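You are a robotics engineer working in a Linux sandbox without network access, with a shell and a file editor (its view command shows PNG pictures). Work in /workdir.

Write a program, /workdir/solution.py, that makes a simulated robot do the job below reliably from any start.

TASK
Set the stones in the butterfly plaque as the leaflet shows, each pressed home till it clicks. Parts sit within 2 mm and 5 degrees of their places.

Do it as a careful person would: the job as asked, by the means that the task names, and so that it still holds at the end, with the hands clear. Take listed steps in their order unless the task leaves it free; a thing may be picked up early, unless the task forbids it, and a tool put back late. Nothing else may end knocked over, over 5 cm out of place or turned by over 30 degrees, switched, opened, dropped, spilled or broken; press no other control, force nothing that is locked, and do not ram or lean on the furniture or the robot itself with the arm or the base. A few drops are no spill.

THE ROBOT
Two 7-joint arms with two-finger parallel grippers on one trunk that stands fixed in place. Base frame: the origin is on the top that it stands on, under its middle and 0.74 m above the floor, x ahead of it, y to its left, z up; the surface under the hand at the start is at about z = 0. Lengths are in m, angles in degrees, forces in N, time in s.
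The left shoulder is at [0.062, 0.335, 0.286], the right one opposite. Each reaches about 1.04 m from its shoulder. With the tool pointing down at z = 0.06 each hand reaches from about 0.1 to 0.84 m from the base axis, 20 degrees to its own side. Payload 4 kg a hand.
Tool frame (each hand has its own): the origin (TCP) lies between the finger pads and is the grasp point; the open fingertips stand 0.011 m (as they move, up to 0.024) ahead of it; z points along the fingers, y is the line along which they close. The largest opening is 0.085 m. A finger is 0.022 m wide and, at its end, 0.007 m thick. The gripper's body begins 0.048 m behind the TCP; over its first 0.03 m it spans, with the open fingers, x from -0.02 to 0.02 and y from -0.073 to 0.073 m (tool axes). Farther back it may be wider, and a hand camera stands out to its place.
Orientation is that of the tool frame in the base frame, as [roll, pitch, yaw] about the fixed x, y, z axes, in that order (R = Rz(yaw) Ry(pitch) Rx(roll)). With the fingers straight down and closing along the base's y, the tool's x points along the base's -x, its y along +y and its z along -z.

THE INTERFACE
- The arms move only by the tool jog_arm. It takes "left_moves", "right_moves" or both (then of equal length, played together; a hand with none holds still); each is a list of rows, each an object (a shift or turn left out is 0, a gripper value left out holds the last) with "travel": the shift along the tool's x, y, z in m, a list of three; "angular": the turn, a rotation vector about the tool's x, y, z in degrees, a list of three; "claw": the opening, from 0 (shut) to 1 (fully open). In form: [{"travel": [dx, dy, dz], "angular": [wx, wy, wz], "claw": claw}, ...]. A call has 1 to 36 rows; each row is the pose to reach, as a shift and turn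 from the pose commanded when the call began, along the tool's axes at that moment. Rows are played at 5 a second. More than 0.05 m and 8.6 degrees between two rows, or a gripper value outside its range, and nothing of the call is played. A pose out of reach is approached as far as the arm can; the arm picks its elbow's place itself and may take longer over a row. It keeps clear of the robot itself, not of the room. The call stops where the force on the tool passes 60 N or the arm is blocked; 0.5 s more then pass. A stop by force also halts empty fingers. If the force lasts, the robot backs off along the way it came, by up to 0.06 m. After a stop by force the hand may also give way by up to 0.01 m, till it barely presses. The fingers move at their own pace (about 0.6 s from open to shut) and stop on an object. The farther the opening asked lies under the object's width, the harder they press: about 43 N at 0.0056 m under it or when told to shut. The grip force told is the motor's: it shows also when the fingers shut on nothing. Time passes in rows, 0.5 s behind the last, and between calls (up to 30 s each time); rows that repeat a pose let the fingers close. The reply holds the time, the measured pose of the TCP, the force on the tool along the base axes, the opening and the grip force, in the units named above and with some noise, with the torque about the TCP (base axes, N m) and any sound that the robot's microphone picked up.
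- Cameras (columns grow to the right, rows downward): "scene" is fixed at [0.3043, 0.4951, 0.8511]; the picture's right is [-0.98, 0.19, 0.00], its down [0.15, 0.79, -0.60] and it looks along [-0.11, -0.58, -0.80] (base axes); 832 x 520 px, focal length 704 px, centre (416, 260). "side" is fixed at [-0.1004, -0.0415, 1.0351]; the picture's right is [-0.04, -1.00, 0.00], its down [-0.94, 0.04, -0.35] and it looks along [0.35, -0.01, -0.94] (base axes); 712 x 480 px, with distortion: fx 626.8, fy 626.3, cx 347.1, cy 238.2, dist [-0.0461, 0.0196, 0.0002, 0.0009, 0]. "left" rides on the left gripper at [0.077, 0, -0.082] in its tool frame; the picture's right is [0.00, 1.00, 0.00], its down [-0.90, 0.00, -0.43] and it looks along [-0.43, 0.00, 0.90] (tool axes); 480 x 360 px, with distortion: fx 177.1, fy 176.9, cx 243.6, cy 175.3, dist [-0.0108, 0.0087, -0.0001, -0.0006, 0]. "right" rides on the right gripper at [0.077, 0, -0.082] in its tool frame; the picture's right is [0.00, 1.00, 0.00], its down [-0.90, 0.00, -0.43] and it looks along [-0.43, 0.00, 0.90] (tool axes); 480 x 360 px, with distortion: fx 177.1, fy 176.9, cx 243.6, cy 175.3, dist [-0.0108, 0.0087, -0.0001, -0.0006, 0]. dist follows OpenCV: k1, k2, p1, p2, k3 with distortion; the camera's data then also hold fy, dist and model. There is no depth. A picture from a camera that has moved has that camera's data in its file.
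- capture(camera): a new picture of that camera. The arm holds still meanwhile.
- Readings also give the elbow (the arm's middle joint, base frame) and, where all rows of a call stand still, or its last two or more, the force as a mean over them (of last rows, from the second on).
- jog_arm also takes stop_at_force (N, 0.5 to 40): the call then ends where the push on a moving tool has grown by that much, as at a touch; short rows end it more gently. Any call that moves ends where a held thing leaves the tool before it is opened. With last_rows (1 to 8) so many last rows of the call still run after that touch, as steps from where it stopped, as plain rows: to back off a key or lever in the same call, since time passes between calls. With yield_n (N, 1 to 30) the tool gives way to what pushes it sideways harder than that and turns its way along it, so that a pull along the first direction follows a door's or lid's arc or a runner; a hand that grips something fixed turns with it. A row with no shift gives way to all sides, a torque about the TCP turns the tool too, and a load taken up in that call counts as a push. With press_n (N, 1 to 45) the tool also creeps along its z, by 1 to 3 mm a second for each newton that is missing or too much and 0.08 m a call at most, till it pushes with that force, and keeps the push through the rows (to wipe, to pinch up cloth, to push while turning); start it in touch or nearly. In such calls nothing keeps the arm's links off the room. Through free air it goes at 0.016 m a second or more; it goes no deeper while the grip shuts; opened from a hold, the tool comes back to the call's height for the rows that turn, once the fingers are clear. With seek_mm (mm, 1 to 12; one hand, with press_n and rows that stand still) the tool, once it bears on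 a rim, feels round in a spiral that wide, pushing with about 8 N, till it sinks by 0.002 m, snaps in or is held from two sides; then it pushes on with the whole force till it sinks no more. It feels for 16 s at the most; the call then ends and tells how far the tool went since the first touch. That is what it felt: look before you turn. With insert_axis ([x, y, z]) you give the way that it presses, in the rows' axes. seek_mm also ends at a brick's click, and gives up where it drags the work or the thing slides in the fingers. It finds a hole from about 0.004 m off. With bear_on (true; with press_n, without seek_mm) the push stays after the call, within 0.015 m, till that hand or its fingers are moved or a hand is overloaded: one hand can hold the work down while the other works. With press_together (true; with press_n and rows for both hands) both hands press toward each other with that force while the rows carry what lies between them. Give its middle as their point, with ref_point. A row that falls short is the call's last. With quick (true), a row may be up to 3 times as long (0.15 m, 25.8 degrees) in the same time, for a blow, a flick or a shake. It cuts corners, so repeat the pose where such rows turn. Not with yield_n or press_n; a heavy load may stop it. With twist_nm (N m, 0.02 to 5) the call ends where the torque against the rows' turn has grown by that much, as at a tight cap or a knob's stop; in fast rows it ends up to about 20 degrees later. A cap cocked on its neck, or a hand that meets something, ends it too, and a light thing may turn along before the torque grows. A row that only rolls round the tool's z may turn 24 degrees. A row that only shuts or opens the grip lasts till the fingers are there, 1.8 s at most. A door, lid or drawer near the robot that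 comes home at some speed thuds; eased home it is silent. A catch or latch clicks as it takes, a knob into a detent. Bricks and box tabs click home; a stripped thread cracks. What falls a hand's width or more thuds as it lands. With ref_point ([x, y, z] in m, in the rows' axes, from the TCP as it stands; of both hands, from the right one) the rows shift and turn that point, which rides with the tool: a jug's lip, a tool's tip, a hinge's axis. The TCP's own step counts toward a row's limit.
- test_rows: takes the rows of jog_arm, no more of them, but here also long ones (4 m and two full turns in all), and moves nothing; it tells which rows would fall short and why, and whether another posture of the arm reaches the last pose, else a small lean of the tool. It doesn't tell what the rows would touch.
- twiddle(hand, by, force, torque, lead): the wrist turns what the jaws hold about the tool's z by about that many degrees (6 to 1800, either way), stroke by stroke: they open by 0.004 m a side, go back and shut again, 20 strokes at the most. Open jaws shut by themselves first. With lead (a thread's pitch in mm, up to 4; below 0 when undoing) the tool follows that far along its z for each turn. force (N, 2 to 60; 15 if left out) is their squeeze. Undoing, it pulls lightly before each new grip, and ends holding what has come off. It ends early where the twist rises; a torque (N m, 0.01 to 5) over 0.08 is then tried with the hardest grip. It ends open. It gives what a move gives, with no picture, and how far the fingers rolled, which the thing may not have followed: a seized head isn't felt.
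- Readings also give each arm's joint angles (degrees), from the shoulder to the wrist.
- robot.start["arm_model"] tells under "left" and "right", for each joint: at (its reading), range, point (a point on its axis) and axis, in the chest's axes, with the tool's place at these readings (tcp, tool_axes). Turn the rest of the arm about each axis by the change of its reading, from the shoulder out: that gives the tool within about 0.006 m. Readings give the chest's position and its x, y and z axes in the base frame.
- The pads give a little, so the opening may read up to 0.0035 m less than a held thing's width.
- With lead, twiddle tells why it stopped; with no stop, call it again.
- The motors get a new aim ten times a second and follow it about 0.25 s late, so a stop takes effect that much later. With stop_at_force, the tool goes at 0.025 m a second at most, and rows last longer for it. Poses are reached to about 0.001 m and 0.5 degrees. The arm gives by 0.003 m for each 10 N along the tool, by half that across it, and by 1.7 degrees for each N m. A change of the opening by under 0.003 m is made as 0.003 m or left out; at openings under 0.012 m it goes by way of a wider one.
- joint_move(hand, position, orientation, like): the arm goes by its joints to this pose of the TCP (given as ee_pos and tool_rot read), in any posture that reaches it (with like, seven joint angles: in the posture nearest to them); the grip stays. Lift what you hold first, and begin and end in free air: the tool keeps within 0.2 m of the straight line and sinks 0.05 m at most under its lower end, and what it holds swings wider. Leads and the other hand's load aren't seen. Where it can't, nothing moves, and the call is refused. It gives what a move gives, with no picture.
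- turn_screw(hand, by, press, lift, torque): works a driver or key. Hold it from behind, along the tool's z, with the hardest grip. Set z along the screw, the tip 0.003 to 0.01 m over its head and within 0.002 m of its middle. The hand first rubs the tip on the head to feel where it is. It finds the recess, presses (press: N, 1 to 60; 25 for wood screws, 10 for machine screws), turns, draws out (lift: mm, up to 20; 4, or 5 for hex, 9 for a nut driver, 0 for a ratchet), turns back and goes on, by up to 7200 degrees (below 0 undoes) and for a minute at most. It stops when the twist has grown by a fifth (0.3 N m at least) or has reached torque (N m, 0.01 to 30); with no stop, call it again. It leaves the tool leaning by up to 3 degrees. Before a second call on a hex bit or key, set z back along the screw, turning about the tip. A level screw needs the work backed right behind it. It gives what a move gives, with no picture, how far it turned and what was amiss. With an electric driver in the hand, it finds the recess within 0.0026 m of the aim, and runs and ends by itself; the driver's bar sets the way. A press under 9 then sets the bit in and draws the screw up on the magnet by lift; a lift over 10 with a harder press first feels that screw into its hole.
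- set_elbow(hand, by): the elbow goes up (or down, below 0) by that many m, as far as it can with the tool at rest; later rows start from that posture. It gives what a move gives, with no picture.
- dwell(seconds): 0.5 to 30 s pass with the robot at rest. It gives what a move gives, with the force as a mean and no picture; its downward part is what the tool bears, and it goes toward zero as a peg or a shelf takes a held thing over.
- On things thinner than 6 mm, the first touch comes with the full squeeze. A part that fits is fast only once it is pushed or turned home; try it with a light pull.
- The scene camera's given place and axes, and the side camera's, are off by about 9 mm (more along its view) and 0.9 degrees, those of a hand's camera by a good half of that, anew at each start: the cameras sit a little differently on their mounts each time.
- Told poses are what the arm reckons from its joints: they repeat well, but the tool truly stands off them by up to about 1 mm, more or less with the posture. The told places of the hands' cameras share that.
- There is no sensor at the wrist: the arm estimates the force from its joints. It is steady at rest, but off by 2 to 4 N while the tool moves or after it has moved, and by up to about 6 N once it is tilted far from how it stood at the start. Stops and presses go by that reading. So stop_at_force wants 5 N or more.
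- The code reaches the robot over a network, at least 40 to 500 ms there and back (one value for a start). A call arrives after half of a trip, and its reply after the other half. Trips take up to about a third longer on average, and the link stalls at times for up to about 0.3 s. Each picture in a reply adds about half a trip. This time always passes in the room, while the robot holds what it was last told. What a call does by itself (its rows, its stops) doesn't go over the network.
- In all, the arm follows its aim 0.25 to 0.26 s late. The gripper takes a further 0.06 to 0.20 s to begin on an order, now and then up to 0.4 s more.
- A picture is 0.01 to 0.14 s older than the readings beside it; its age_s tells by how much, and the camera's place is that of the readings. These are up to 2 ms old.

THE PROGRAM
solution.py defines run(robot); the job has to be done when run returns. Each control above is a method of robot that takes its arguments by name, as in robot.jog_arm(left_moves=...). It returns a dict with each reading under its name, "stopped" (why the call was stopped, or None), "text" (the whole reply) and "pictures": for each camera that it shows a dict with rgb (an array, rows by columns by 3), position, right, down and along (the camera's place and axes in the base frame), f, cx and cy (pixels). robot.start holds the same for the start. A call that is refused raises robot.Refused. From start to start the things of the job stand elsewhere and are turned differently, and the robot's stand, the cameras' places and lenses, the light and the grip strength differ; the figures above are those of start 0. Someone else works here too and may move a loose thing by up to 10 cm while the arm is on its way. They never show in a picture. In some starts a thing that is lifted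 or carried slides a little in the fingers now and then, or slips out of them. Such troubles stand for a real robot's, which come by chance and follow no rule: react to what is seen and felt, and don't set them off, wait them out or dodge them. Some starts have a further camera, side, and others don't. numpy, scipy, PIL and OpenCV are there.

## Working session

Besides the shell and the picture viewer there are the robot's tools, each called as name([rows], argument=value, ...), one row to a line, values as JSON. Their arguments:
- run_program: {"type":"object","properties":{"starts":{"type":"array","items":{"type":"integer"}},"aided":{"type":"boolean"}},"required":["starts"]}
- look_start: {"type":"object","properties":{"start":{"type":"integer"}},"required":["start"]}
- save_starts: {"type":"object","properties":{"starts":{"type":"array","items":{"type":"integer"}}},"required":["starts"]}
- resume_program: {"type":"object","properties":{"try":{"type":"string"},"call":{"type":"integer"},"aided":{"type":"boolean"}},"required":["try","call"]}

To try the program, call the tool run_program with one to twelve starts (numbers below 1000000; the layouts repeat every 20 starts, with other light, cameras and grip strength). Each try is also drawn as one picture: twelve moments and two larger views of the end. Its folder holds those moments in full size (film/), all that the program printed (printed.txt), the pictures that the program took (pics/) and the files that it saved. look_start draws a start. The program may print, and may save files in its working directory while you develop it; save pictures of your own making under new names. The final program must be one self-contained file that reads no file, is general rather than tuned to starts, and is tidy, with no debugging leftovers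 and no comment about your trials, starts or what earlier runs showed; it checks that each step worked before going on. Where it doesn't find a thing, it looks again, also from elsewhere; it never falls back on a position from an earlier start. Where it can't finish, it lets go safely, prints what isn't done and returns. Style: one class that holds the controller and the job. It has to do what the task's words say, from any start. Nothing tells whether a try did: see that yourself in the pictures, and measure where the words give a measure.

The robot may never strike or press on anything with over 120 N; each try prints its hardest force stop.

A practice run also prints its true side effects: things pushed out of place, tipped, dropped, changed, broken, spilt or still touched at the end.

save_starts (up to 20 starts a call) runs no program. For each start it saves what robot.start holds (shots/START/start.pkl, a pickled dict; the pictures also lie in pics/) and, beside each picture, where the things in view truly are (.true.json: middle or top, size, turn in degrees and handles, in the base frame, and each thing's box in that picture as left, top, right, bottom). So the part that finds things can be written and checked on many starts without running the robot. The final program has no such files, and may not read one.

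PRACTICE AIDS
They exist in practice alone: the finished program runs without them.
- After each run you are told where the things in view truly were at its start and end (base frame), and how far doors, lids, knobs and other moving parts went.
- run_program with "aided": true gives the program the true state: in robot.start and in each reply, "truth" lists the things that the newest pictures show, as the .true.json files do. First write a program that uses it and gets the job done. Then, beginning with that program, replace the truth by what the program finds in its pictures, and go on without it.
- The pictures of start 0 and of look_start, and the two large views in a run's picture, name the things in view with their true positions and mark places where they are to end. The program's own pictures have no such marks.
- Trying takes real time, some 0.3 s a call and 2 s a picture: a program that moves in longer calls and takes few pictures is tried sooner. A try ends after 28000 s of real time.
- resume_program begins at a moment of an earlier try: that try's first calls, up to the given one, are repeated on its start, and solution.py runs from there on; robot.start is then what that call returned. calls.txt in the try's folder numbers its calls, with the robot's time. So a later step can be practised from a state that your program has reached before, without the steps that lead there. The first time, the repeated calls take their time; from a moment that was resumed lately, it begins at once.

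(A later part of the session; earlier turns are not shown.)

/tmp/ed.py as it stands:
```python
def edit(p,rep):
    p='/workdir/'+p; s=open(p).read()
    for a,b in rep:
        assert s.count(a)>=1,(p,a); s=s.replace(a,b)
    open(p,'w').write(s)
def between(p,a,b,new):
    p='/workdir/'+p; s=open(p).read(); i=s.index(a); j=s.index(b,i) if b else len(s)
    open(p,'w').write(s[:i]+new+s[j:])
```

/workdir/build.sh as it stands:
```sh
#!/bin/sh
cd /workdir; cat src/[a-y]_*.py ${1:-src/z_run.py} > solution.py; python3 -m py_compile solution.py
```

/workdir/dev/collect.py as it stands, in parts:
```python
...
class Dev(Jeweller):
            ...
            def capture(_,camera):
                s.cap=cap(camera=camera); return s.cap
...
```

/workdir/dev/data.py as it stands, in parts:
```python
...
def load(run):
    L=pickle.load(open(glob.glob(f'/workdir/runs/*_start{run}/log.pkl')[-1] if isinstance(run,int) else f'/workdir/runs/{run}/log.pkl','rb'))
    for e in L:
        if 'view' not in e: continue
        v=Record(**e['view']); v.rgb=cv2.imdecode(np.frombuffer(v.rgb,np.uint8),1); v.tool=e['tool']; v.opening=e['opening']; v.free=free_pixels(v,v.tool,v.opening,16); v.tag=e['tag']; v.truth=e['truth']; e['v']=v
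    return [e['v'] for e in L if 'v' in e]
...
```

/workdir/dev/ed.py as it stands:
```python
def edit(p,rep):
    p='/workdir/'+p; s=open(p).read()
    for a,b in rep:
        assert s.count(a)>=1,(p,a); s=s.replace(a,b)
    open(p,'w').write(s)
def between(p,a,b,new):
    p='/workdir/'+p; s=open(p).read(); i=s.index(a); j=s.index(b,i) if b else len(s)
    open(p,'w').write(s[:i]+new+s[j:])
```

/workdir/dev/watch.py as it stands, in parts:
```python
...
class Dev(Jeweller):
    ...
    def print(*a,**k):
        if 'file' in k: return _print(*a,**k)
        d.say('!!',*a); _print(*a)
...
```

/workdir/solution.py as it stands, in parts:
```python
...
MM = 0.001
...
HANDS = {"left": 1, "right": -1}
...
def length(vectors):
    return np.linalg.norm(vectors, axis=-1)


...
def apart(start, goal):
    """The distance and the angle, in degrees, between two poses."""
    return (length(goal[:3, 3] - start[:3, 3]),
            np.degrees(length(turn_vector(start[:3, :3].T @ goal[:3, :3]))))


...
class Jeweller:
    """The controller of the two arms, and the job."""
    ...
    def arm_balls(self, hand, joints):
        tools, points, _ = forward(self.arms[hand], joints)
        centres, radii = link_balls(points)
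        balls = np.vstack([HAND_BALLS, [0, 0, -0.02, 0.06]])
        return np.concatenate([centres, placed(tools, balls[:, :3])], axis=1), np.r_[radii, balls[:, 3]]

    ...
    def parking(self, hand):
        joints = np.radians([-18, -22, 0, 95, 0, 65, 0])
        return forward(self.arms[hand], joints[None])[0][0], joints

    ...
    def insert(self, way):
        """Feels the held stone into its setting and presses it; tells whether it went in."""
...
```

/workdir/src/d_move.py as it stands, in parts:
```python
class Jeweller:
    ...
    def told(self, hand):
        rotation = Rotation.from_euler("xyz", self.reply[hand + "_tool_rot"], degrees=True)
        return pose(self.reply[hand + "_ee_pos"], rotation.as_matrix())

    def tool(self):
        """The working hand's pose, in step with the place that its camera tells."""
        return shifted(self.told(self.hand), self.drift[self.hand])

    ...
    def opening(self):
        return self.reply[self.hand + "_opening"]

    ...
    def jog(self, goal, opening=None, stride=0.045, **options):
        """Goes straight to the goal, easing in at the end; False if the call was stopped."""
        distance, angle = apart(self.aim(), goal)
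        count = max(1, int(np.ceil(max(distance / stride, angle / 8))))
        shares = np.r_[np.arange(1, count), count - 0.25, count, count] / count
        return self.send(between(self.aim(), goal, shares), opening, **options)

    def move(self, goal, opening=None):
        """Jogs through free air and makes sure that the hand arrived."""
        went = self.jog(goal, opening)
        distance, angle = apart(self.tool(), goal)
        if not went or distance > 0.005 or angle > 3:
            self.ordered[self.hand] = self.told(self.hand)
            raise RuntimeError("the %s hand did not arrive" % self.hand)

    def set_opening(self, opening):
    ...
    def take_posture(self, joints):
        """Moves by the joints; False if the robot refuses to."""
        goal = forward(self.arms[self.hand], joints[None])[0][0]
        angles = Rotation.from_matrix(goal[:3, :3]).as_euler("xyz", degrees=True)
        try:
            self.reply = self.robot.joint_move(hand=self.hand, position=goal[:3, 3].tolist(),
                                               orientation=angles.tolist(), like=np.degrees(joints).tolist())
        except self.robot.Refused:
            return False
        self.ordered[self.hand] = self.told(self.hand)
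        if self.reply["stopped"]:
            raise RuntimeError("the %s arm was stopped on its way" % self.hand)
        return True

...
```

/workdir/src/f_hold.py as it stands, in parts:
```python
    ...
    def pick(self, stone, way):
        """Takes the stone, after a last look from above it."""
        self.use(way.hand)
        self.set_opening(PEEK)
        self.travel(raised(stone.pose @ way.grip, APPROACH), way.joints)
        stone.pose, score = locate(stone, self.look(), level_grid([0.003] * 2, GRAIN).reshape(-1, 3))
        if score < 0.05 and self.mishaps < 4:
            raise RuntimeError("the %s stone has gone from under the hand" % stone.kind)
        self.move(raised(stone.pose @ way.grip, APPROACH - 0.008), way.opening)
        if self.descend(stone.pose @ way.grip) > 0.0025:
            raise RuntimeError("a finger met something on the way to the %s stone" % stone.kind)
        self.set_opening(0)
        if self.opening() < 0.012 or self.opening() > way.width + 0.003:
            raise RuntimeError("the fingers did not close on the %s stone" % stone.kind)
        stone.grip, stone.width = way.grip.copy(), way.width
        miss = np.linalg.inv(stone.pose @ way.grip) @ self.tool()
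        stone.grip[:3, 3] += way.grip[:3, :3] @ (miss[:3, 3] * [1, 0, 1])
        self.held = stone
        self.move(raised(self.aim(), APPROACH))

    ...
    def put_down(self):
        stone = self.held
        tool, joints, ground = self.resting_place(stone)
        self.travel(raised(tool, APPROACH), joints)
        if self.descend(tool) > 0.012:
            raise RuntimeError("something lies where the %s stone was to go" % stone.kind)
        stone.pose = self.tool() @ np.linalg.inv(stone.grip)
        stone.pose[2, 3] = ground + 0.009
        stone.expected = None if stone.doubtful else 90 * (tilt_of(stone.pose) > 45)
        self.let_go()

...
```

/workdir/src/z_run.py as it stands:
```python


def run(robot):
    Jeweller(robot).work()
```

```bash
cd /workdir && export OMP_NUM_THREADS=1 && cat > /tmp/pk.py <<'E'
import pickle,glob,sys
sys.path.insert(0,'/workdir')
from solution import *
np.set_printoptions(suppress=True,precision=2,linewidth=200)
class R: Refused=KeyError
for f in sorted(glob.glob('shots/*/start.pkl'),key=lambda f:int(f.split('/')[1])):
    s=pickle.load(open(f,'rb')); r=R(); r.start=s; j=Jeweller(r)
    c=np.array(s['pictures']['scene']['position'])
    out=[]
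    for h in HANDS:
        cen,rad=j.arm_balls(h,j.parking(h)[1][None]); out.append((length(cen[0]-c)-rad).min())
    print(f.split('/')[1],c,np.array(out),'side' in s['pictures'] and np.array(s['pictures']['side']['position']))
print(j.parking('left')[0])
E
python3 /tmp/pk.py
```

```text
0 [0.3  0.5  0.85] [0.11 0.8 ] [-0.1  -0.04  1.04]
1 [-0.21  0.36  0.64] [0.08 0.59] [ 0.24 -0.72  0.87]
2 [-0.14  0.3   0.74] [0.01 0.52] [0.46 0.48 0.74]
3 [-0.17 -0.36  0.81] [0.6 0.1] [0.2  0.51 0.85]
4 [ 0.1  -0.67  0.56] [0.91 0.28] [0.38 0.65 0.63]
5 [0.34 0.48 0.8 ] [0.09 0.8 ] [-0.08 -0.84  0.32]
6 [ 0.34 -0.61  0.68] [0.91 0.13] [-0.22  0.36  0.73]
7 [ 0.06 -0.04  0.99] [0.39 0.33] [ 0.44 -0.66  0.71]
8 [ 0.37 -0.47  0.83] [0.8  0.12] [-0.08  0.41  0.83]
9 [ 0.14 -0.73  0.58] [0.97 0.31] [-0.04 -0.01  0.93]
10 [ 0.31 -0.76  0.66] [1.06 0.29] [ 0.05 -0.05  1.  ]
11 [-0.09 -0.33  0.86] [0.58 0.11] [-0.14  0.34  0.86]
12 [ 0.38 -0.63  0.65] [0.95 0.16] [0.04 0.01 0.99]
13 [0.6  0.53 0.67] [0.2  0.92] [-0.14  0.47  0.67]
14 [-0.1  -0.38  0.81] [0.61 0.08] [0.31 0.44 0.81]
15 [-0.11 -0.3   0.82] [0.53 0.08] [0.42 0.61 0.72]
16 [ 0.38 -0.59  0.66] [0.91 0.12] [-0.    0.08  0.96]
17 [ 0.43 -0.56  0.59] [0.9  0.08] [0.11 0.08 0.96]
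18 [-0.23  0.25  0.77] [0.1  0.49] [0.38 0.42 0.77]
19 [-0.09  0.27  0.82] [0.07 0.51] [0.53 0.56 0.57]
[[ 0.71  0.31  0.64  0.39]
 [ 0.23 -0.95  0.21  0.44]
 [ 0.67  0.   -0.74  0.54]
 [ 0.    0.    0.    1.  ]]
```

View /workdir/start0/pics/000_side.png

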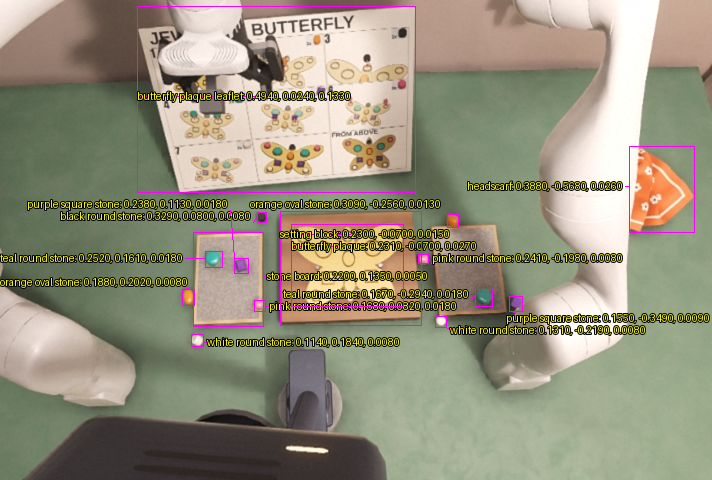

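```bash
cd /workdir && python3 - <<'E'
exec(open('/workdir/dev/ed.py').read())
edit('src/d_move.py',[('''        went = self.jog(goal, opening)
        distance, angle = apart(self.tool(), goal)
        if not went or distance > 0.005 or angle > 3:
            self.ordered[self.hand] = self.told(self.hand)
            raise RuntimeError("the %s hand did not arrive" % self.hand)
''','''        if not self.jog(goal, opening):
            raise RuntimeError(self.reply["stopped"])
        distance, angle = apart(self.tool(), goal)
        if distance > 0.005 or angle > 3:
            self.ordered[self.hand] = self.told(self.hand)
            raise RuntimeError("the %s hand is %.0f mm and %.0f degrees off its aim" % (self.hand, distance / MM, angle))
'''),('''            raise RuntimeError("the %s arm was stopped on its way" % self.hand)
''','''            raise RuntimeError(self.reply["stopped"])
''')])
E
./build.sh && awk 'length>120' solution.py
```

```text
            raise RuntimeError("the %s hand is %.0f mm and %.0f degrees off its aim" % (self.hand, distance / MM, angle))
```

```bash
cd /workdir && python3 - <<'E'
exec(open('/workdir/dev/ed.py').read())
edit('src/d_move.py',[('''"the %s hand is %.0f mm and %.0f degrees off its aim"''','''"the %s hand is off by %.0f mm and %.0f degrees"''')])
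E
./build.sh && awk 'length>120' solution.py | wc -l
```

```text
0
```

run_program(starts=[110,111,112,113,114,115,116,117,118,119])

```text
start 110: the program ran to its end; ended at 1096 s after 627 calls; force stops 0; side effects: none; picture: runs/024_start110/film.png
truly, at the start (base frame, m): black round stone middle [0.242, 0.194, 0.008], turned -179.0 degrees; orange oval stone middle [0.267, 0.095, 0.018], turned -87.0 degrees; orange oval stone middle [0.377, -0.359, 0.008], turned 69.0 degrees; teal round stone middle [0.338, 0.097, 0.018], turned 144.0 degrees; pink round stone middle [0.378, 0.099, 0.018], turned 87.0 degrees; purple square stone middle [0.359, 0.181, 0.018], turned -169.0 degrees; white round stone middle [0.242, 0.133, 0.018], turned 105.0 degrees; teal round stone middle [0.329, -0.226, 0.018], turned -128.0 degrees; pink round stone middle [0.211, -0.23, 0.008], turned -78.0 degrees; purple square stone middle [0.246, -0.262, 0.018], turned -143.0 degrees; white round stone middle [0.45, -0.244, 0.008], turned 87.0 degrees; butterfly plaque leaflet middle [0.595, -0.04, 0.133], turned -96.0 degrees; stone board middle [0.314, 0.124, 0.005], turned -87.0 degrees; butterfly plaque middle [0.331, -0.07, 0.027], turned -90.0 degrees; stone board middle [0.325, -0.271, 0.005], turned -87.0 degrees; setting block middle [0.33, -0.07, 0.015], turned -90.0 degrees
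truly, at the end (base frame, m): black round stone middle [0.38, -0.07, 0.034], turned -62.0 degrees; orange oval stone middle [0.34, -0.07, 0.034], turned -89.0 degrees; orange oval stone middle [0.294, -0.07, 0.034], turned -88.0 degrees; teal round stone middle [0.358, -0.112, 0.034], turned -163.0 degrees; pink round stone middle [0.382, -0.146, 0.034], turned 129.0 degrees; purple square stone middle [0.308, -0.106, 0.034], turned -180.0 degrees; white round stone middle [0.278, -0.127, 0.034], turned 130.0 degrees; teal round stone middle [0.357, -0.028, 0.034], turned -128.0 degrees; pink round stone middle [0.381, 0.006, 0.034], turned -63.0 degrees; purple square stone middle [0.307, -0.034, 0.034], turned -180.0 degrees; white round stone middle [0.277, -0.015, 0.034], turned 152.0 degrees
Step 4: the teal stone is not where it was seen
Trying another way: the left hand is off by 41 mm and 70 degrees
All the stones are set.

start 111: the program ran to its end; ended at 783 s after 467 calls; force stops 0; side effects: none; picture: runs/024_start111/film.png
truly, at the start (base frame, m): black round stone middle [0.234, 0.297, 0.018], turned 89.0 degrees; orange oval stone middle [0.219, 0.214, 0.018], turned 23.0 degrees; orange oval stone middle [0.347, -0.217, 0.018], turned -37.0 degrees; teal round stone middle [0.279, 0.272, 0.018], turned -85.0 degrees; pink round stone middle [0.326, 0.209, 0.018], turned -63.0 degrees; purple square stone middle [0.343, 0.249, 0.018], turned 30.0 degrees; white round stone middle [0.284, 0.22, 0.018], turned -85.0 degrees; teal round stone middle [0.286, -0.131, 0.018], turned -177.0 degrees; pink round stone middle [0.335, -0.137, 0.018], turned -77.0 degrees; purple square stone middle [0.237, -0.241,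 0.011], turned 17.0 degrees; white round stone middle [0.229, -0.17, 0.018], turned 23.0 degrees; butterfly plaque leaflet middle [0.543, 0.046, 0.133], turned -85.0 degrees; butterfly plaque middle [0.281, 0.03, 0.027], turned -90.0 degrees; stone board middle [0.281, 0.246, 0.005], turned -85.0 degrees; setting block middle [0.28, 0.03, 0.015], turned -90.0 degrees; stone board middle [0.275, -0.169, 0.005], turned -89.0 degrees
truly, at the end (base frame, m): black round stone middle [0.33, 0.03, 0.034], turned 109.0 degrees; orange oval stone middle [0.244, 0.029, 0.034], turned 92.0 degrees; orange oval stone middle [0.29, 0.03, 0.034], turned -88.0 degrees; teal round stone middle [0.307, 0.072, 0.034], turned -165.0 degrees; pink round stone middle [0.33, 0.106, 0.034], turned -88.0 degrees; purple square stone middle [0.257, 0.066, 0.034], turned 1.0 degrees; white round stone middle [0.228, -0.027, 0.034], turned -111.0 degrees; teal round stone middle [0.308, -0.012, 0.034], turned -144.0 degrees; pink round stone middle [0.332, -0.046, 0.034], turned -5.0 degrees; purple square stone middle [0.258, -0.006, 0.034], turned 1.0 degrees; white round stone middle [0.227, 0.085, 0.034], turned 13.0 degrees
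Trying another way: the left hand is off by 41 mm and 71 degrees
All the stones are set.

start 112: the program ran to its end; ended at 1225 s after 618 calls; force stops 0; side effects: none; picture: runs/024_start112/film.png
truly, at the start (base frame, m): black round stone middle [0.305, 0.206, 0.018], turned 167.0 degrees; orange oval stone middle [0.207, 0.192, 0.018], turned -44.0 degrees; orange oval stone middle [0.187, -0.255, 0.009], turned -82.0 degrees; teal round stone middle [0.193, 0.261, 0.018], turned 115.0 degrees; pink round stone middle [0.341, 0.191, 0.018], turned -112.0 degrees; purple square stone middle [0.325, 0.306, 0.008], turned -95.0 degrees; white round stone middle [0.394, 0.245, 0.008], turned 66.0 degrees; teal round stone middle [0.248, -0.163, 0.018], turned -175.0 degrees; pink round stone middle [0.35, -0.152, 0.018], turned -4.0 degrees; purple square stone middle [0.321, -0.234, 0.018], turned -139.0 degrees; white round stone middle [0.152, -0.173, 0.008], turned -90.0 degrees; butterfly plaque leaflet middle [0.562, -0.006, 0.133], turned -89.0 degrees; butterfly plaque middle [0.281, 0.03, 0.027], turned -90.0 degrees; stone board middle [0.27, 0.235, 0.005], turned -90.0 degrees; setting block middle [0.28, 0.03, 0.015], turned -90.0 degrees; stone board middle [0.28, -0.195, 0.005], turned -89.0 degrees
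truly, at the end (base frame, m): black round stone middle [0.331, 0.03, 0.034], turned -171.0 degrees; orange oval stone middle [0.245, 0.03, 0.034], turned -88.0 degrees; orange oval stone middle [0.291, 0.03, 0.034], turned 91.0 degrees; teal round stone middle [0.308, -0.012, 0.034], turned 133.0 degrees; pink round stone middle [0.332, -0.046, 0.034], turned -61.0 degrees; purple square stone middle [0.258, -0.006, 0.034], turned -180.0 degrees; white round stone middle [0.227, 0.086, 0.034], turned -55.0 degrees; teal round stone middle [0.307, 0.072, 0.034], turned -141.0 degrees; pink round stone middle [0.331, 0.106, 0.034], turned -16.0 degrees; purple square stone middle [0.257, 0.066, 0.034], turned -90.0 degrees; white round stone middle [0.228, -0.026, 0.034], turned -173.0 degrees
Step 7: the fingers did not close on the purple stone
All the stones are set.

start 113: the program ran to its end; ended at 1065 s after 574 calls; force stops 0; side effects: none; picture: runs/024_start113/film.png
truly, at the start (base frame, m): black round stone middle [0.291, 0.241, 0.008], turned 170.0 degrees; orange oval stone middle [0.249, 0.128, 0.018], turned 162.0 degrees; orange oval stone middle [0.265, -0.269, 0.018], turned 126.0 degrees; teal round stone middle [0.408, 0.137, 0.013], turned 87.0 degrees; pink round stone middle [0.322, 0.129, 0.018], turned 113.0 degrees; purple square stone middle [0.371, 0.126, 0.018], turned -90.0 degrees; white round stone middle [0.334, 0.066, 0.008], turned -2.0 degrees; teal round stone middle [0.364, -0.293, 0.018], turned -65.0 degrees; pink round stone middle [0.293, -0.346, 0.008], turned -17.0 degrees; purple square stone middle [0.372, -0.202, 0.009], turned 149.0 degrees; white round stone middle [0.411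, -0.224, 0.008], turned -39.0 degrees; headscarf middle [0.488, -0.568, 0.026], its own corners [[0.567, -0.513, 0.005], [0.534, -0.589, 0.012], [0.444, -0.707, 0.003], [0.41, -0.52, 0.001]], 26% lying open; butterfly plaque leaflet middle [0.595, -0.122, 0.133], turned -91.0 degrees; stone board middle [0.32, 0.135, 0.005], turned -90.0 degrees; butterfly plaque middle [0.331, -0.07, 0.027], turned -90.0 degrees; stone board middle [0.32, -0.275, 0.005], turned -90.0 degrees
truly, at the end (base frame, m): black round stone middle [0.381, -0.07, 0.034], turned 91.0 degrees; orange oval stone middle [0.341, -0.07, 0.034], turned 91.0 degrees; orange oval stone middle [0.295, -0.07, 0.034], turned 91.0 degrees; teal round stone middle [0.358, -0.112, 0.034], turned 55.0 degrees; pink round stone middle [0.382, 0.006, 0.034], turned 88.0 degrees; purple square stone middle [0.308, -0.034, 0.034], turned -90.0 degrees; white round stone middle [0.278, -0.014, 0.034], turned 120.0 degrees; teal round stone middle [0.358, -0.028, 0.034], turned -106.0 degrees; pink round stone middle [0.382, -0.146, 0.034], turned 171.0 degrees; purple square stone middle [0.308, -0.106, 0.034], turned 0.0 degrees; white round stone middle [0.278, -0.126, 0.034], turned -6.0 degrees
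All the stones are set.

start 114: the program ran to its end; ended at 1106 s after 614 calls; force stops 0; side effects: none; picture: runs/024_start114/film.png
truly, at the start (base frame, m): black round stone middle [0.402, 0.158, 0.008], turned 113.0 degrees; orange oval stone middle [0.246, 0.143, 0.018], turned 100.0 degrees; orange oval stone middle [0.3, -0.27, 0.018], turned -126.0 degrees; teal round stone middle [0.308, 0.205, 0.018], turned -83.0 degrees; pink round stone middle [0.36, 0.181, 0.018], turned -13.0 degrees; purple square stone middle [0.396, 0.209, 0.013], turned 45.0 degrees; white round stone middle [0.401, 0.124, 0.008], turned -110.0 degrees; teal round stone middle [0.384, -0.249, 0.018], turned 126.0 degrees; pink round stone middle [0.355, -0.147, 0.008], turned 2.0 degrees; purple square stone middle [0.259, -0.231, 0.018], turned -76.0 degrees; white round stone middle [0.245, -0.329, 0.008], turned -9.0 degrees; butterfly plaque leaflet middle [0.574, 0.01, 0.133], turned -98.0 degrees; butterfly plaque middle [0.331, -0.02, 0.027], turned -90.0 degrees; setting block middle [0.33, -0.02, 0.015], turned -90.0 degrees; stone board middle [0.311, 0.179, 0.005], turned -83.0 degrees; stone board middle [0.32, -0.225, 0.005], turned -90.0 degrees
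truly, at the end (base frame, m): black round stone middle [0.38, -0.02, 0.034], turned 51.0 degrees; orange oval stone middle [0.34, -0.02, 0.034], turned 91.0 degrees; orange oval stone middle [0.294, -0.021, 0.034], turned -88.0 degrees; teal round stone middle [0.357, 0.022, 0.034], turned -125.0 degrees; pink round stone middle [0.38, 0.056, 0.034], turned -48.0 degrees; purple square stone middle [0.307, -0.056, 0.034], turned 91.0 degrees; white round stone middle [0.277, 0.035, 0.034], turned -105.0 degrees; teal round stone middle [0.357, -0.062, 0.034], turned -154.0 degrees; pink round stone middle [0.382, -0.096, 0.034], turned 80.0 degrees; purple square stone middle [0.307, 0.016, 0.034], turned -90.0 degrees; white round stone middle [0.278, -0.077, 0.034], turned 39.0 degrees
Step 8: something lies where the pink stone was to go
All the stones are set.

start 115: the program ran to its end; ended at 1225 s after 655 calls; force stops 0; side effects: none; picture: runs/024_start115/film.png
truly, at the start (base frame, m): black round stone middle [0.281, 0.219, 0.008], turned 71.0 degrees; orange oval stone middle [0.261, 0.342, 0.018], turned 92.0 degrees; orange oval stone middle [0.337, -0.122, 0.018], turned -38.0 degrees; teal round stone middle [0.359, 0.301, 0.013], turned -82.0 degrees; pink round stone middle [0.314, 0.218, 0.008], turned 13.0 degrees; purple square stone middle [0.197, 0.316, 0.018], turned -130.0 degrees; white round stone middle [0.202, 0.214, 0.008], turned 178.0 degrees; teal round stone middle [0.255, -0.098, 0.018], turned 140.0 degrees; pink round stone middle [0.294, -0.231, 0.008], turned -171.0 degrees; purple square stone middle [0.209, -0.057, 0.013], turned -51.0 degrees; white round stone middle [0.391, -0.176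, 0.008], turned 91.0 degrees; butterfly plaque leaflet middle [0.537, 0.051, 0.133], turned -94.0 degrees; stone board middle [0.27, -0.125, 0.005], turned -90.0 degrees; butterfly plaque middle [0.281, 0.08, 0.027], turned -90.0 degrees; setting block middle [0.28, 0.08, 0.015], turned -90.0 degrees; stone board middle [0.27, 0.285, 0.005], turned -90.0 degrees
truly, at the end (base frame, m): black round stone middle [0.33, 0.081, 0.034], turned 145.0 degrees; orange oval stone middle [0.29, 0.08, 0.034], turned 92.0 degrees; orange oval stone middle [0.244, 0.079, 0.034], turned -88.0 degrees; teal round stone middle [0.307, 0.038, 0.034], turned -67.0 degrees; pink round stone middle [0.332, 0.005, 0.034], turned 41.0 degrees; purple square stone middle [0.257, 0.044, 0.034], turned -89.0 degrees; white round stone middle [0.228, 0.023, 0.034], turned -46.0 degrees; teal round stone middle [0.306, 0.122, 0.034], turned 91.0 degrees; pink round stone middle [0.33, 0.157, 0.034], turned 57.0 degrees; purple square stone middle [0.256, 0.116, 0.034], turned 1.0 degrees; white round stone middle [0.226, 0.135, 0.034], turned 81.0 degrees
Step 11: the white stone is not where it was seen
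All the stones are set.

start 116: the program ran to its end; ended at 1206 s after 577 calls; force stops 0; side effects: none; picture: runs/024_start116/film.png
truly, at the start (base frame, m): black round stone middle [0.212, 0.177, 0.018], turned 156.0 degrees; orange oval stone middle [0.158, 0.14, 0.018], turned 139.0 degrees; orange oval stone middle [0.149, -0.172, 0.018], turned 32.0 degrees; teal round stone middle [0.226, 0.212, 0.018], turned -91.0 degrees; pink round stone middle [0.119, 0.246, 0.008], turned -11.0 degrees; purple square stone middle [0.248, 0.134, 0.018], turned 86.0 degrees; white round stone middle [0.319, 0.262, 0.008], turned 141.0 degrees; teal round stone middle [0.225, -0.22, 0.018], turned -106.0 degrees; pink round stone middle [0.333, -0.171, 0.008], turned 94.0 degrees; purple square stone middle [0.282, -0.217, 0.018], turned 26.0 degrees; white round stone middle [0.167, -0.272, 0.018], turned 96.0 degrees; butterfly plaque leaflet middle [0.476, 0.034, 0.133], turned -101.0 degrees; stone board middle [0.226, 0.186, 0.005], turned -91.0 degrees; stone board middle [0.218, -0.221, 0.005], turned -87.0 degrees; butterfly plaque middle [0.231, -0.02, 0.027], turned -90.0 degrees; setting block middle [0.23, -0.02, 0.015], turned -90.0 degrees
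truly, at the end (base frame, m): black round stone middle [0.28, -0.02, 0.034], turned 165.0 degrees; orange oval stone middle [0.194, -0.021, 0.034], turned 92.0 degrees; orange oval stone middle [0.24, -0.02, 0.034], turned 91.0 degrees; teal round stone middle [0.257, -0.062, 0.034], turned -73.0 degrees; pink round stone middle [0.282, -0.096, 0.034], turned -9.0 degrees; purple square stone middle [0.207, -0.057, 0.034], turned 90.0 degrees; white round stone middle [0.177, 0.035, 0.034], turned 45.0 degrees; teal round stone middle [0.257, 0.022, 0.034], turned -106.0 degrees; pink round stone middle [0.281, 0.056, 0.034], turned 62.0 degrees; purple square stone middle [0.207, 0.015, 0.034], turned 0.0 degrees; white round stone middle [0.178, -0.077, 0.034], turned 176.0 degrees
All the stones are set.

start 117: the program ran to its end; ended at 1045 s after 508 calls; force stops 0; side effects: none; picture: runs/024_start117/film.png
truly, at the start (base frame, m): black round stone middle [0.398, 0.247, 0.018], turned -177.0 degrees; orange oval stone middle [0.227, 0.246, 0.012], turned 46.0 degrees; orange oval stone middle [0.256, -0.085, 0.018], turned 78.0 degrees; teal round stone middle [0.35, 0.317, 0.018], turned -175.0 degrees; pink round stone middle [0.272, 0.311, 0.018], turned -90.0 degrees; purple square stone middle [0.276, 0.342, 0.018], turned 4.0 degrees; white round stone middle [0.334, 0.205, 0.008], turned 146.0 degrees; teal round stone middle [0.32, -0.099, 0.018], turned -90.0 degrees; pink round stone middle [0.412, -0.073, 0.008], turned -115.0 degrees; purple square stone middle [0.262, -0.16, 0.018], turned 113.0 degrees; white round stone middle [0.399, -0.145, 0.018], turned -137.0 degrees; stone board middle [0.32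, -0.125, 0.005], turned -90.0 degrees; stone board middle [0.32, 0.285, 0.005], turned -90.0 degrees; butterfly plaque middle [0.331, 0.08, 0.027], turned -90.0 degrees; setting block middle [0.33, 0.08, 0.015], turned -90.0 degrees; butterfly plaque leaflet middle [0.608, 0.111, 0.133], turned -92.0 degrees
truly, at the end (base frame, m): black round stone middle [0.38, 0.08, 0.034], turned -139.0 degrees; orange oval stone middle [0.34, 0.08, 0.034], turned 92.0 degrees; orange oval stone middle [0.294, 0.08, 0.034], turned 91.0 degrees; teal round stone middle [0.357, 0.122, 0.034], turned 93.0 degrees; pink round stone middle [0.381, 0.004, 0.034], turned -85.0 degrees; purple square stone middle [0.307, 0.044, 0.034], turned 0.0 degrees; white round stone middle [0.277, 0.024, 0.034], turned -151.0 degrees; teal round stone middle [0.357, 0.038, 0.034], turned -67.0 degrees; pink round stone middle [0.381, 0.156, 0.034], turned -78.0 degrees; purple square stone middle [0.307, 0.116, 0.034], turned 90.0 degrees; white round stone middle [0.277, 0.136, 0.034], turned -128.0 degrees
Trying another way: the right hand is off by 60 mm and 106 degrees
All the stones are set.

start 118: the program ran to its end; ended at 1260 s after 617 calls; force stops 0; side effects: none; picture: runs/024_start118/film.png
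truly, at the start (base frame, m): black round stone middle [0.367, 0.073, 0.008], turned 94.0 degrees; orange oval stone middle [0.34, 0.016, 0.011], turned 82.0 degrees; orange oval stone middle [0.188, -0.285, 0.009], turned 113.0 degrees; teal round stone middle [0.213, 0.151, 0.013], turned -100.0 degrees; pink round stone middle [0.352, 0.152, 0.008], turned 41.0 degrees; purple square stone middle [0.285, 0.105, 0.018], turned -15.0 degrees; white round stone middle [0.25, 0.019, 0.008], turned 35.0 degrees; teal round stone middle [0.306, -0.319, 0.018], turned 27.0 degrees; pink round stone middle [0.173, -0.383, 0.008], turned 114.0 degrees; purple square stone middle [0.255, -0.372, 0.018], turned -90.0 degrees; white round stone middle [0.251, -0.293, 0.008], turned 122.0 degrees; butterfly plaque leaflet middle [0.551, -0.2, 0.133], turned -88.0 degrees; headscarf middle [0.438, -0.618, 0.026], its own corners [[0.517, -0.563, 0.005], [0.484, -0.639, 0.012], [0.394, -0.758, 0.003], [0.36, -0.57, 0.001]], 26% lying open; butterfly plaque middle [0.281, -0.12, 0.027], turned -90.0 degrees; setting block middle [0.28, -0.12, 0.015], turned -90.0 degrees; stone board middle [0.268, -0.358, 0.005], turned -66.0 degrees
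truly, at the end (base frame, m): black round stone middle [0.33, -0.12, 0.034], turned 51.0 degrees; orange oval stone middle [0.244, -0.121, 0.034], turned 91.0 degrees; orange oval stone middle [0.29, -0.121, 0.034], turned -88.0 degrees; teal round stone middle [0.307, -0.162, 0.034], turned -85.0 degrees; pink round stone middle [0.331, -0.044, 0.034], turned 36.0 degrees; purple square stone middle [0.257, -0.085, 0.034], turned 0.0 degrees; white round stone middle [0.227, -0.177, 0.034], turned -10.0 degrees; teal round stone middle [0.307, -0.078, 0.034], turned 61.0 degrees; pink round stone middle [0.332, -0.196, 0.034], turned -92.0 degrees; purple square stone middle [0.257, -0.157, 0.034], turned -90.0 degrees; white round stone middle [0.227, -0.065, 0.034], turned 146.0 degrees
All the stones are set.

start 119: the program ran to its end; ended at 1306 s after 695 calls; force stops 0; side effects: none; picture: runs/024_start119/film.png
truly, at the start (base frame, m): black round stone middle [0.197, 0.136, 0.008], turned 92.0 degrees; orange oval stone middle [0.222, 0.083, 0.009], turned -76.0 degrees; orange oval stone middle [0.391, -0.199, 0.008], turned 82.0 degrees; teal round stone middle [0.413, 0.167, 0.014], turned 116.0 degrees; pink round stone middle [0.269, 0.184, 0.018], turned 71.0 degrees; purple square stone middle [0.295, 0.058, 0.008], turned 25.0 degrees; white round stone middle [0.29, 0.115, 0.018], turned -173.0 degrees; teal round stone middle [0.27, -0.31, 0.018], turned -108.0 degrees; pink round stone middle [0.303, -0.238, 0.018], turned 117.0 degrees; purple square stone middle [0.386, -0.343, 0.013], turned -32.0 degrees; white round stone middle [0.232, -0.269, 0.008], turned 104.0 degrees; butterfly plaque leaflet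 middle [0.586, -0.02, 0.133], turned -87.0 degrees; stone board middle [0.32, -0.275, 0.005], turned -90.0 degrees; headscarf middle [0.488, -0.568, 0.026], its own corners [[0.567, -0.513, 0.005], [0.534, -0.589, 0.012], [0.444, -0.708, 0.003], [0.41, -0.52, 0.001]], 26% lying open; stone board middle [0.322, 0.136, 0.005], turned -95.0 degrees; butterfly plaque middle [0.331, -0.07, 0.027], turned -90.0 degrees
truly, at the end (base frame, m): black round stone middle [0.38, -0.069, 0.034], turned 71.0 degrees; orange oval stone middle [0.294, -0.07, 0.034], turned 91.0 degrees; orange oval stone middle [0.34, -0.069, 0.034], turned 91.0 degrees; teal round stone middle [0.357, -0.027, 0.034], turned 83.0 degrees; pink round stone middle [0.381, 0.007, 0.034], turned 40.0 degrees; purple square stone middle [0.307, -0.106, 0.034], turned -90.0 degrees; white round stone middle [0.277, -0.126, 0.034], turned -160.0 degrees; teal round stone middle [0.357, -0.111, 0.034], turned -24.0 degrees; pink round stone middle [0.381, -0.145, 0.034], turned 54.0 degrees; purple square stone middle [0.307, -0.034, 0.034], turned 0.0 degrees; white round stone middle [0.277, -0.014, 0.034], turned -84.0 degrees
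All the stones are set.
```

```bash
cd /workdir; cp solution.py dev/solution_v024.py; grep -h -B3 "Trying another" runs/01[2-5]_*/log.txt | cut -c1-200 | head -40; grep -h SHORT runs/01[2-5]_*/log.txt | cut -c1-160 | head
```

```text
 928 1738.0   descend [ 0.6 -0.3  0.1] [ 0.3 -2.2  2.3] None
 928 1738.0   let go at [ 329.1 -290.6   29.5] lean -8 tilt 0 opening 16.1
 936 1746.0 SHORT m can: row 11 (row 11: the arm would meet the robot's body; short by 0.005 m and 9.0 degrees) right_ee_pos: [0.3944, -0.4378, 0.5377] right_tool_rot: [179.7, -4
 936 1749.2 !! Trying another way: the left hand did not arrive
--
 477  783.6   press True sank 1.2 18/-0.3 21/-0.3 23/-1.2 4/-1.2 [1.9 1.6 3.8]
 477  783.6   let go at [381.5 157.2  56.9] lean -0 tilt 0 opening 15.7
 486  793.8 SHORT  row 10 (row 10: joint 7 at its end (1 is at the shoulder); short by 0.002 m and 4.0 degrees) right 
 486  797.6 !! Trying another way: the right hand did not arrive
 517  965.0 SHORT arm can: row 1 (row 1: the arm would meet the robot's body; short by 0.005 m and 0.0 degrees) right_ee_pos: [0.3927, -0.4374, 0.537] right_too
 936 1746.0 SHORT m can: row 11 (row 11: the arm would meet the robot's body; short by 0.005 m and 9.0 degrees) right_ee_pos: [0.3944, -0.4378, 0.5377] right_to
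 486  793.8 SHORT  row 10 (row 10: joint 7 at its end (1 is at the shoulder); short by 0.002 m and 4.0 degrees) right 
```

```bash
cd /workdir && ./build.sh dev/watch.py && echo ok
```

```text
ok
```

run_program(starts=[111,114], aided=true)

```text
start 111: the program ran to its end; ended at 820 s after 496 calls; force stops 0; side effects: none; picture: runs/025_start111/film.png
truly, at the start (base frame, m): black round stone middle [0.234, 0.297, 0.018], turned 89.0 degrees; orange oval stone middle [0.219, 0.214, 0.018], turned 23.0 degrees; orange oval stone middle [0.347, -0.217, 0.018], turned -37.0 degrees; teal round stone middle [0.279, 0.272, 0.018], turned -85.0 degrees; pink round stone middle [0.326, 0.209, 0.018], turned -63.0 degrees; purple square stone middle [0.343, 0.249, 0.018], turned 30.0 degrees; white round stone middle [0.284, 0.22, 0.018], turned -85.0 degrees; teal round stone middle [0.286, -0.131, 0.018], turned -177.0 degrees; pink round stone middle [0.335, -0.137, 0.018], turned -77.0 degrees; purple square stone middle [0.237, -0.241, 0.011], turned 17.0 degrees; white round stone middle [0.229, -0.17, 0.018], turned 23.0 degrees; butterfly plaque leaflet middle [0.543, 0.046, 0.133], turned -85.0 degrees; butterfly plaque middle [0.281, 0.03, 0.027], turned -90.0 degrees; stone board middle [0.281, 0.246, 0.005], turned -85.0 degrees; setting block middle [0.28, 0.03, 0.015], turned -90.0 degrees; stone board middle [0.275, -0.169, 0.005], turned -89.0 degrees
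truly, at the end (base frame, m): black round stone middle [0.331, 0.03, 0.034], turned 105.0 degrees; orange oval stone middle [0.245, 0.03, 0.034], turned 91.0 degrees; orange oval stone middle [0.291, 0.03, 0.034], turned -89.0 degrees; teal round stone middle [0.308, 0.072, 0.034], turned -117.0 degrees; pink round stone middle [0.332, -0.046, 0.034], turned -165.0 degrees; purple square stone middle [0.258, -0.006, 0.034], turned 0.0 degrees; white round stone middle [0.228, -0.026, 0.034], turned -118.0 degrees; teal round stone middle [0.308, -0.012, 0.034], turned -152.0 degrees; pink round stone middle [0.332, 0.106, 0.034], turned -91.0 degrees; purple square stone middle [0.258, 0.066, 0.034], turned 0.0 degrees; white round stone middle [0.228, 0.086, 0.034], turned 47.0 degrees
Step 4: the teal stone is not where it was seen
All the stones are set.

start 114: the program ran to its end; ended at 980 s after 536 calls; force stops 0; side effects: none; picture: runs/025_start114/film.png
truly, at the start (base frame, m): black round stone middle [0.402, 0.158, 0.008], turned 113.0 degrees; orange oval stone middle [0.246, 0.143, 0.018], turned 100.0 degrees; orange oval stone middle [0.3, -0.27, 0.018], turned -126.0 degrees; teal round stone middle [0.308, 0.205, 0.018], turned -83.0 degrees; pink round stone middle [0.36, 0.181, 0.018], turned -13.0 degrees; purple square stone middle [0.396, 0.209, 0.013], turned 45.0 degrees; white round stone middle [0.401, 0.124, 0.008], turned -110.0 degrees; teal round stone middle [0.384, -0.249, 0.018], turned 126.0 degrees; pink round stone middle [0.355, -0.147, 0.008], turned 2.0 degrees; purple square stone middle [0.259, -0.231, 0.018], turned -76.0 degrees; white round stone middle [0.245, -0.329, 0.008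], turned -9.0 degrees; butterfly plaque leaflet middle [0.574, 0.01, 0.133], turned -98.0 degrees; butterfly plaque middle [0.331, -0.02, 0.027], turned -90.0 degrees; setting block middle [0.33, -0.02, 0.015], turned -90.0 degrees; stone board middle [0.311, 0.179, 0.005], turned -83.0 degrees; stone board middle [0.32, -0.225, 0.005], turned -90.0 degrees
truly, at the end (base frame, m): black round stone middle [0.381, -0.02, 0.034], turned 176.0 degrees; orange oval stone middle [0.341, -0.02, 0.034], turned 92.0 degrees; orange oval stone middle [0.295, -0.02, 0.034], turned -89.0 degrees; teal round stone middle [0.358, 0.022, 0.034], turned -129.0 degrees; pink round stone middle [0.382, -0.096, 0.034], turned 15.0 degrees; purple square stone middle [0.308, 0.016, 0.034], turned 0.0 degrees; white round stone middle [0.278, 0.036, 0.034], turned -117.0 degrees; teal round stone middle [0.358, -0.062, 0.034], turned -162.0 degrees; pink round stone middle [0.382, 0.056, 0.034], turned -30.0 degrees; purple square stone middle [0.308, -0.056, 0.034], turned -89.0 degrees; white round stone middle [0.278, -0.076, 0.034], turned 19.0 degrees
All the stones are set.
```

```bash
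cd /workdir && cp dev/solution_v024.py solution.py; ls runs/024_start114/pics | head -5; python3 - <<'E'
import json,glob,re
for st in (114,):
    d='runs/024_start%d/'%st
    calls=[l.split() for l in open(d+'calls.txt')]
    caps=[c for c in calls if c[3]=='capture']
    fs=sorted(f for f in glob.glob(d+'pics/*.json') if not f.split('/')[-1].startswith('000'))
    print(len(caps),len(fs),fs[:2])
    for c,f in zip(caps,fs):
        j=json.load(open(f)); p=j['position']
        if p[2]>0.33: print(c[0],c[1],f[-14:],[round(x,2) for x in p])
E
```

```text
000_left.json
000_left.png
000_right.json
000_right.png
000_scene.json
133 133 ['runs/024_start114/pics/013_left.json', 'runs/024_start114/pics/015_left.json']
10 28.7 /013_left.json [0.38, 0.0, 0.41]
12 31.2 /015_left.json [0.47, -0.02, 0.38]
47 110.5 062_right.json [0.47, -0.02, 0.38]
392 715.2 /437_left.json [0.47, -0.02, 0.38]
```

```bash
cd /workdir && sed -n 366,392p runs/024_start114/calls.txt | tr '\n' ';'; cat > solution.py <<'E'
def run(robot):
    s = robot.start
    print(s["text"][:900])
    for hand in ("left", "right"):
        robot.capture(camera=hand)
    robot.capture(camera="scene")
E
```

```text
366 661.6 s jog_arm;367 663.1 s jog_arm;368 665.3 s jog_arm;369 665.5 s capture;370 672.6 s joint_move;371 673.9 s jog_arm;372 674.0 s capture;373 676.0 s jog_arm;374 677.3 s jog_arm;375 677.5 s capture;376 682.2 s jog_arm;377 682.4 s capture;378 687.4 s jog_arm;379 690.9 s jog_arm;380 691.0 s capture;381 692.4 s jog_arm;382 694.9 s jog_arm;383 696.2 s jog_arm;384 697.4 s jog_arm;385 706.1 s joint_move;386 707.4 s jog_arm;387 708.6 s jog_arm;388 709.6 s jog_arm;389 710.9 s jog_arm;390 712.4 s jog_arm;391 715.0 s jog_arm;392 715.2 s capture;
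```

resume_program(try="runs/024_start114", call=387)

```text
start 114: the program ran to its end; ended at 709 s after 3 calls; force stops 0; side effects: none; picture: runs/026_start114/film.png
truly, at the start (base frame, m): black round stone middle [0.402, 0.158, 0.008], turned 113.0 degrees; orange oval stone middle [0.246, 0.143, 0.018], turned 100.0 degrees; orange oval stone middle [0.3, -0.27, 0.018], turned -126.0 degrees; teal round stone middle [0.308, 0.205, 0.018], turned -83.0 degrees; pink round stone middle [0.36, 0.181, 0.018], turned -13.0 degrees; purple square stone middle [0.396, 0.209, 0.013], turned 45.0 degrees; white round stone middle [0.401, 0.124, 0.008], turned -110.0 degrees; teal round stone middle [0.384, -0.249, 0.018], turned 126.0 degrees; pink round stone middle [0.355, -0.147, 0.008], turned 2.0 degrees; purple square stone middle [0.259, -0.231, 0.018], turned -76.0 degrees; white round stone middle [0.245, -0.329, 0.008], turned -9.0 degrees; butterfly plaque leaflet middle [0.574, 0.01, 0.133], turned -98.0 degrees; butterfly plaque middle [0.331, -0.02, 0.027], turned -90.0 degrees; setting block middle [0.33, -0.02, 0.015], turned -90.0 degrees; stone board middle [0.311, 0.179, 0.005], turned -83.0 degrees; stone board middle [0.32, -0.225, 0.005], turned -90.0 degrees
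truly, at the end (base frame, m): black round stone middle [0.381, -0.02, 0.034], turned 50.0 degrees; orange oval stone middle [0.341, -0.02, 0.034], turned 90.0 degrees; orange oval stone middle [0.295, -0.02, 0.034], turned -89.0 degrees; teal round stone middle [0.358, 0.022, 0.034], turned -125.0 degrees; pink round stone middle [0.359, 0.181, 0.018], turned -13.0 degrees; purple square stone middle [0.308, -0.056, 0.034], turned 90.0 degrees; white round stone middle [0.401, 0.124, 0.008], turned -110.0 degrees; teal round stone middle [0.358, -0.062, 0.034], turned -155.0 degrees; pink round stone middle [0.38, -0.149, 0.008], turned -134.0 degrees; purple square stone middle [0.308, 0.016, 0.034], turned -90.0 degrees; white round stone middle [0.245, -0.329, 0.008], turned -9.0 degrees; stone board middle [0.32, -0.225, 0.005], turned -90.0 degrees; butterfly plaque middle [0.332, -0.02, 0.027], turned -90.0 degrees; setting block middle [0.33, -0.02, 0.015], turned -90.0 degrees; butterfly plaque leaflet middle [0.574, 0.01, 0.133], turned -98.0 degrees; headscarf middle [0.488, -0.518, 0.026], its own corners [[0.567, -0.463, 0.005], [0.534, -0.539, 0.012], [0.444, -0.657, 0.003], [0.41, -0.47, 0.001]], 26% lying open
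clock: 708.6
left_ee_pos: [0.3134, -0.216, 0.0603]
left_tool_rot: [-179.9, 0.0, 60.3]
left_ft_force: [-2.3, 1.0, 0.6]
left_moment: [-0.22, -0.19, -0.03]
left_opening: 0.0
left_gripper_force: 31.2
left_joint angles: [66.0, 53.1, 2.3, 69.3, -2.2, 57.7, -123.8]
left_elbow: [0.2021, 0.025, 0.538]
right_ee_pos: [0.3943, -0.4379, 0.5376]
right_tool_rot: [180.0, -41.9, -17.9]
right_ft_force: [-1.6, -0.6, -0.6]
right_moment: [0.24, 0.04, -0.05]
right_opening: 0.0848
right_gripper_force: 0.1
right_joint angles: [-17.6, -21.8, 0.4, 94.8, 0.1, 65.1, 0.1]
right_elbow: [-0.09, -0.2881, 0.677]
left joints allow a turn about the tool's z of: [340.0, -80.0]
chest position: [-0.0001, 0.0, 0.2857]
chest axes: [[1.0, 0.0, 0.0], [0.0, 1.0, 0.0], [0.0, 0.0, 1.0]]
stopped in row 4 (left hand): the held thing left the tool; the commanded pose is now the measured one
```

```bash
cd /workdir && python3 - <<'E'
exec(open('/workdir/dev/ed.py').read())
edit('src/f_hold.py',[('''raise RuntimeError("something lies where the %s stone was to go" % stone.kind)''',
'''raise RuntimeError("the %s stone did not get down to its spot: %s" % (stone.kind, self.reply["stopped"]))'''),
('''raise RuntimeError("a finger met something on the way to the %s stone" % stone.kind)''',
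'''raise RuntimeError("the hand did not get down to the %s stone: %s" % (stone.kind, self.reply["stopped"]))'''),
('''"the fingers did not close on the %s stone" % stone.kind)''','''"the grip on the %s stone reads %.0f mm" % (stone.kind, self.opening() / MM))''')])
E
./build.sh && awk 'length>120' solution.py | wc -l; diff solution.py dev/solution_v024.py; grep -n "RuntimeError(" solution.py | cut -c1-150
```

```text
0
1432c1432
<             raise RuntimeError("the hand did not get down to the %s stone: %s" % (stone.kind, self.reply["stopped"]))
---
>             raise RuntimeError("a finger met something on the way to the %s stone" % stone.kind)
1435c1435
<             raise RuntimeError("the grip on the %s stone reads %.0f mm" % (stone.kind, self.opening() / MM))
---
>             raise RuntimeError("the fingers did not close on the %s stone" % stone.kind)
1493c1493
<             raise RuntimeError("the %s stone did not get down to its spot: %s" % (stone.kind, self.reply["stopped"]))
---
>             raise RuntimeError("something lies where the %s stone was to go" % stone.kind)
1067:            raise RuntimeError(self.reply["stopped"])
1071:            raise RuntimeError("the %s hand is off by %.0f mm and %.0f degrees" % (self.hand, distance / MM, angle))
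1082:            raise RuntimeError("the %s arm found no way" % self.hand)
1097:            raise RuntimeError(self.reply["stopped"])
1132:        raise RuntimeError("no clear way for the %s hand" % self.hand)
1270:        raise RuntimeError("the plaque is not in sight")
1285:            raise RuntimeError("the %s camera's views of the plaque do not agree" % hand)
1370:            raise RuntimeError("the %s stone is not where it was seen" % stone.kind)
1420:            raise RuntimeError("the %s stone is not square between the fingers" % self.held.kind)
1429:            raise RuntimeError("the %s stone has gone from under the hand" % stone.kind)
1432:            raise RuntimeError("the hand did not get down to the %s stone: %s" % (stone.kind, self.reply["stopped"]))
1435:            raise RuntimeError("the grip on the %s stone reads %.0f mm" % (stone.kind, self.opening() / MM))
1486:        raise RuntimeError("no free spot for the %s stone" % stone.kind)
1493:            raise RuntimeError("the %s stone did not get down to its spot: %s" % (stone.kind, self.reply["stopped"]))
1540:            raise RuntimeError("the plaque is not where it was")
1598:            raise RuntimeError("the %s stone lies on its setting and does not click" % seat.kind)
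1630:            raise RuntimeError("the %s stone has come out again" % stone.kind)
1640:            raise RuntimeError("no %s stone is in sight" % kind)
1652:        raise RuntimeError("the fingers can't get at the %s stone" % kind)
```

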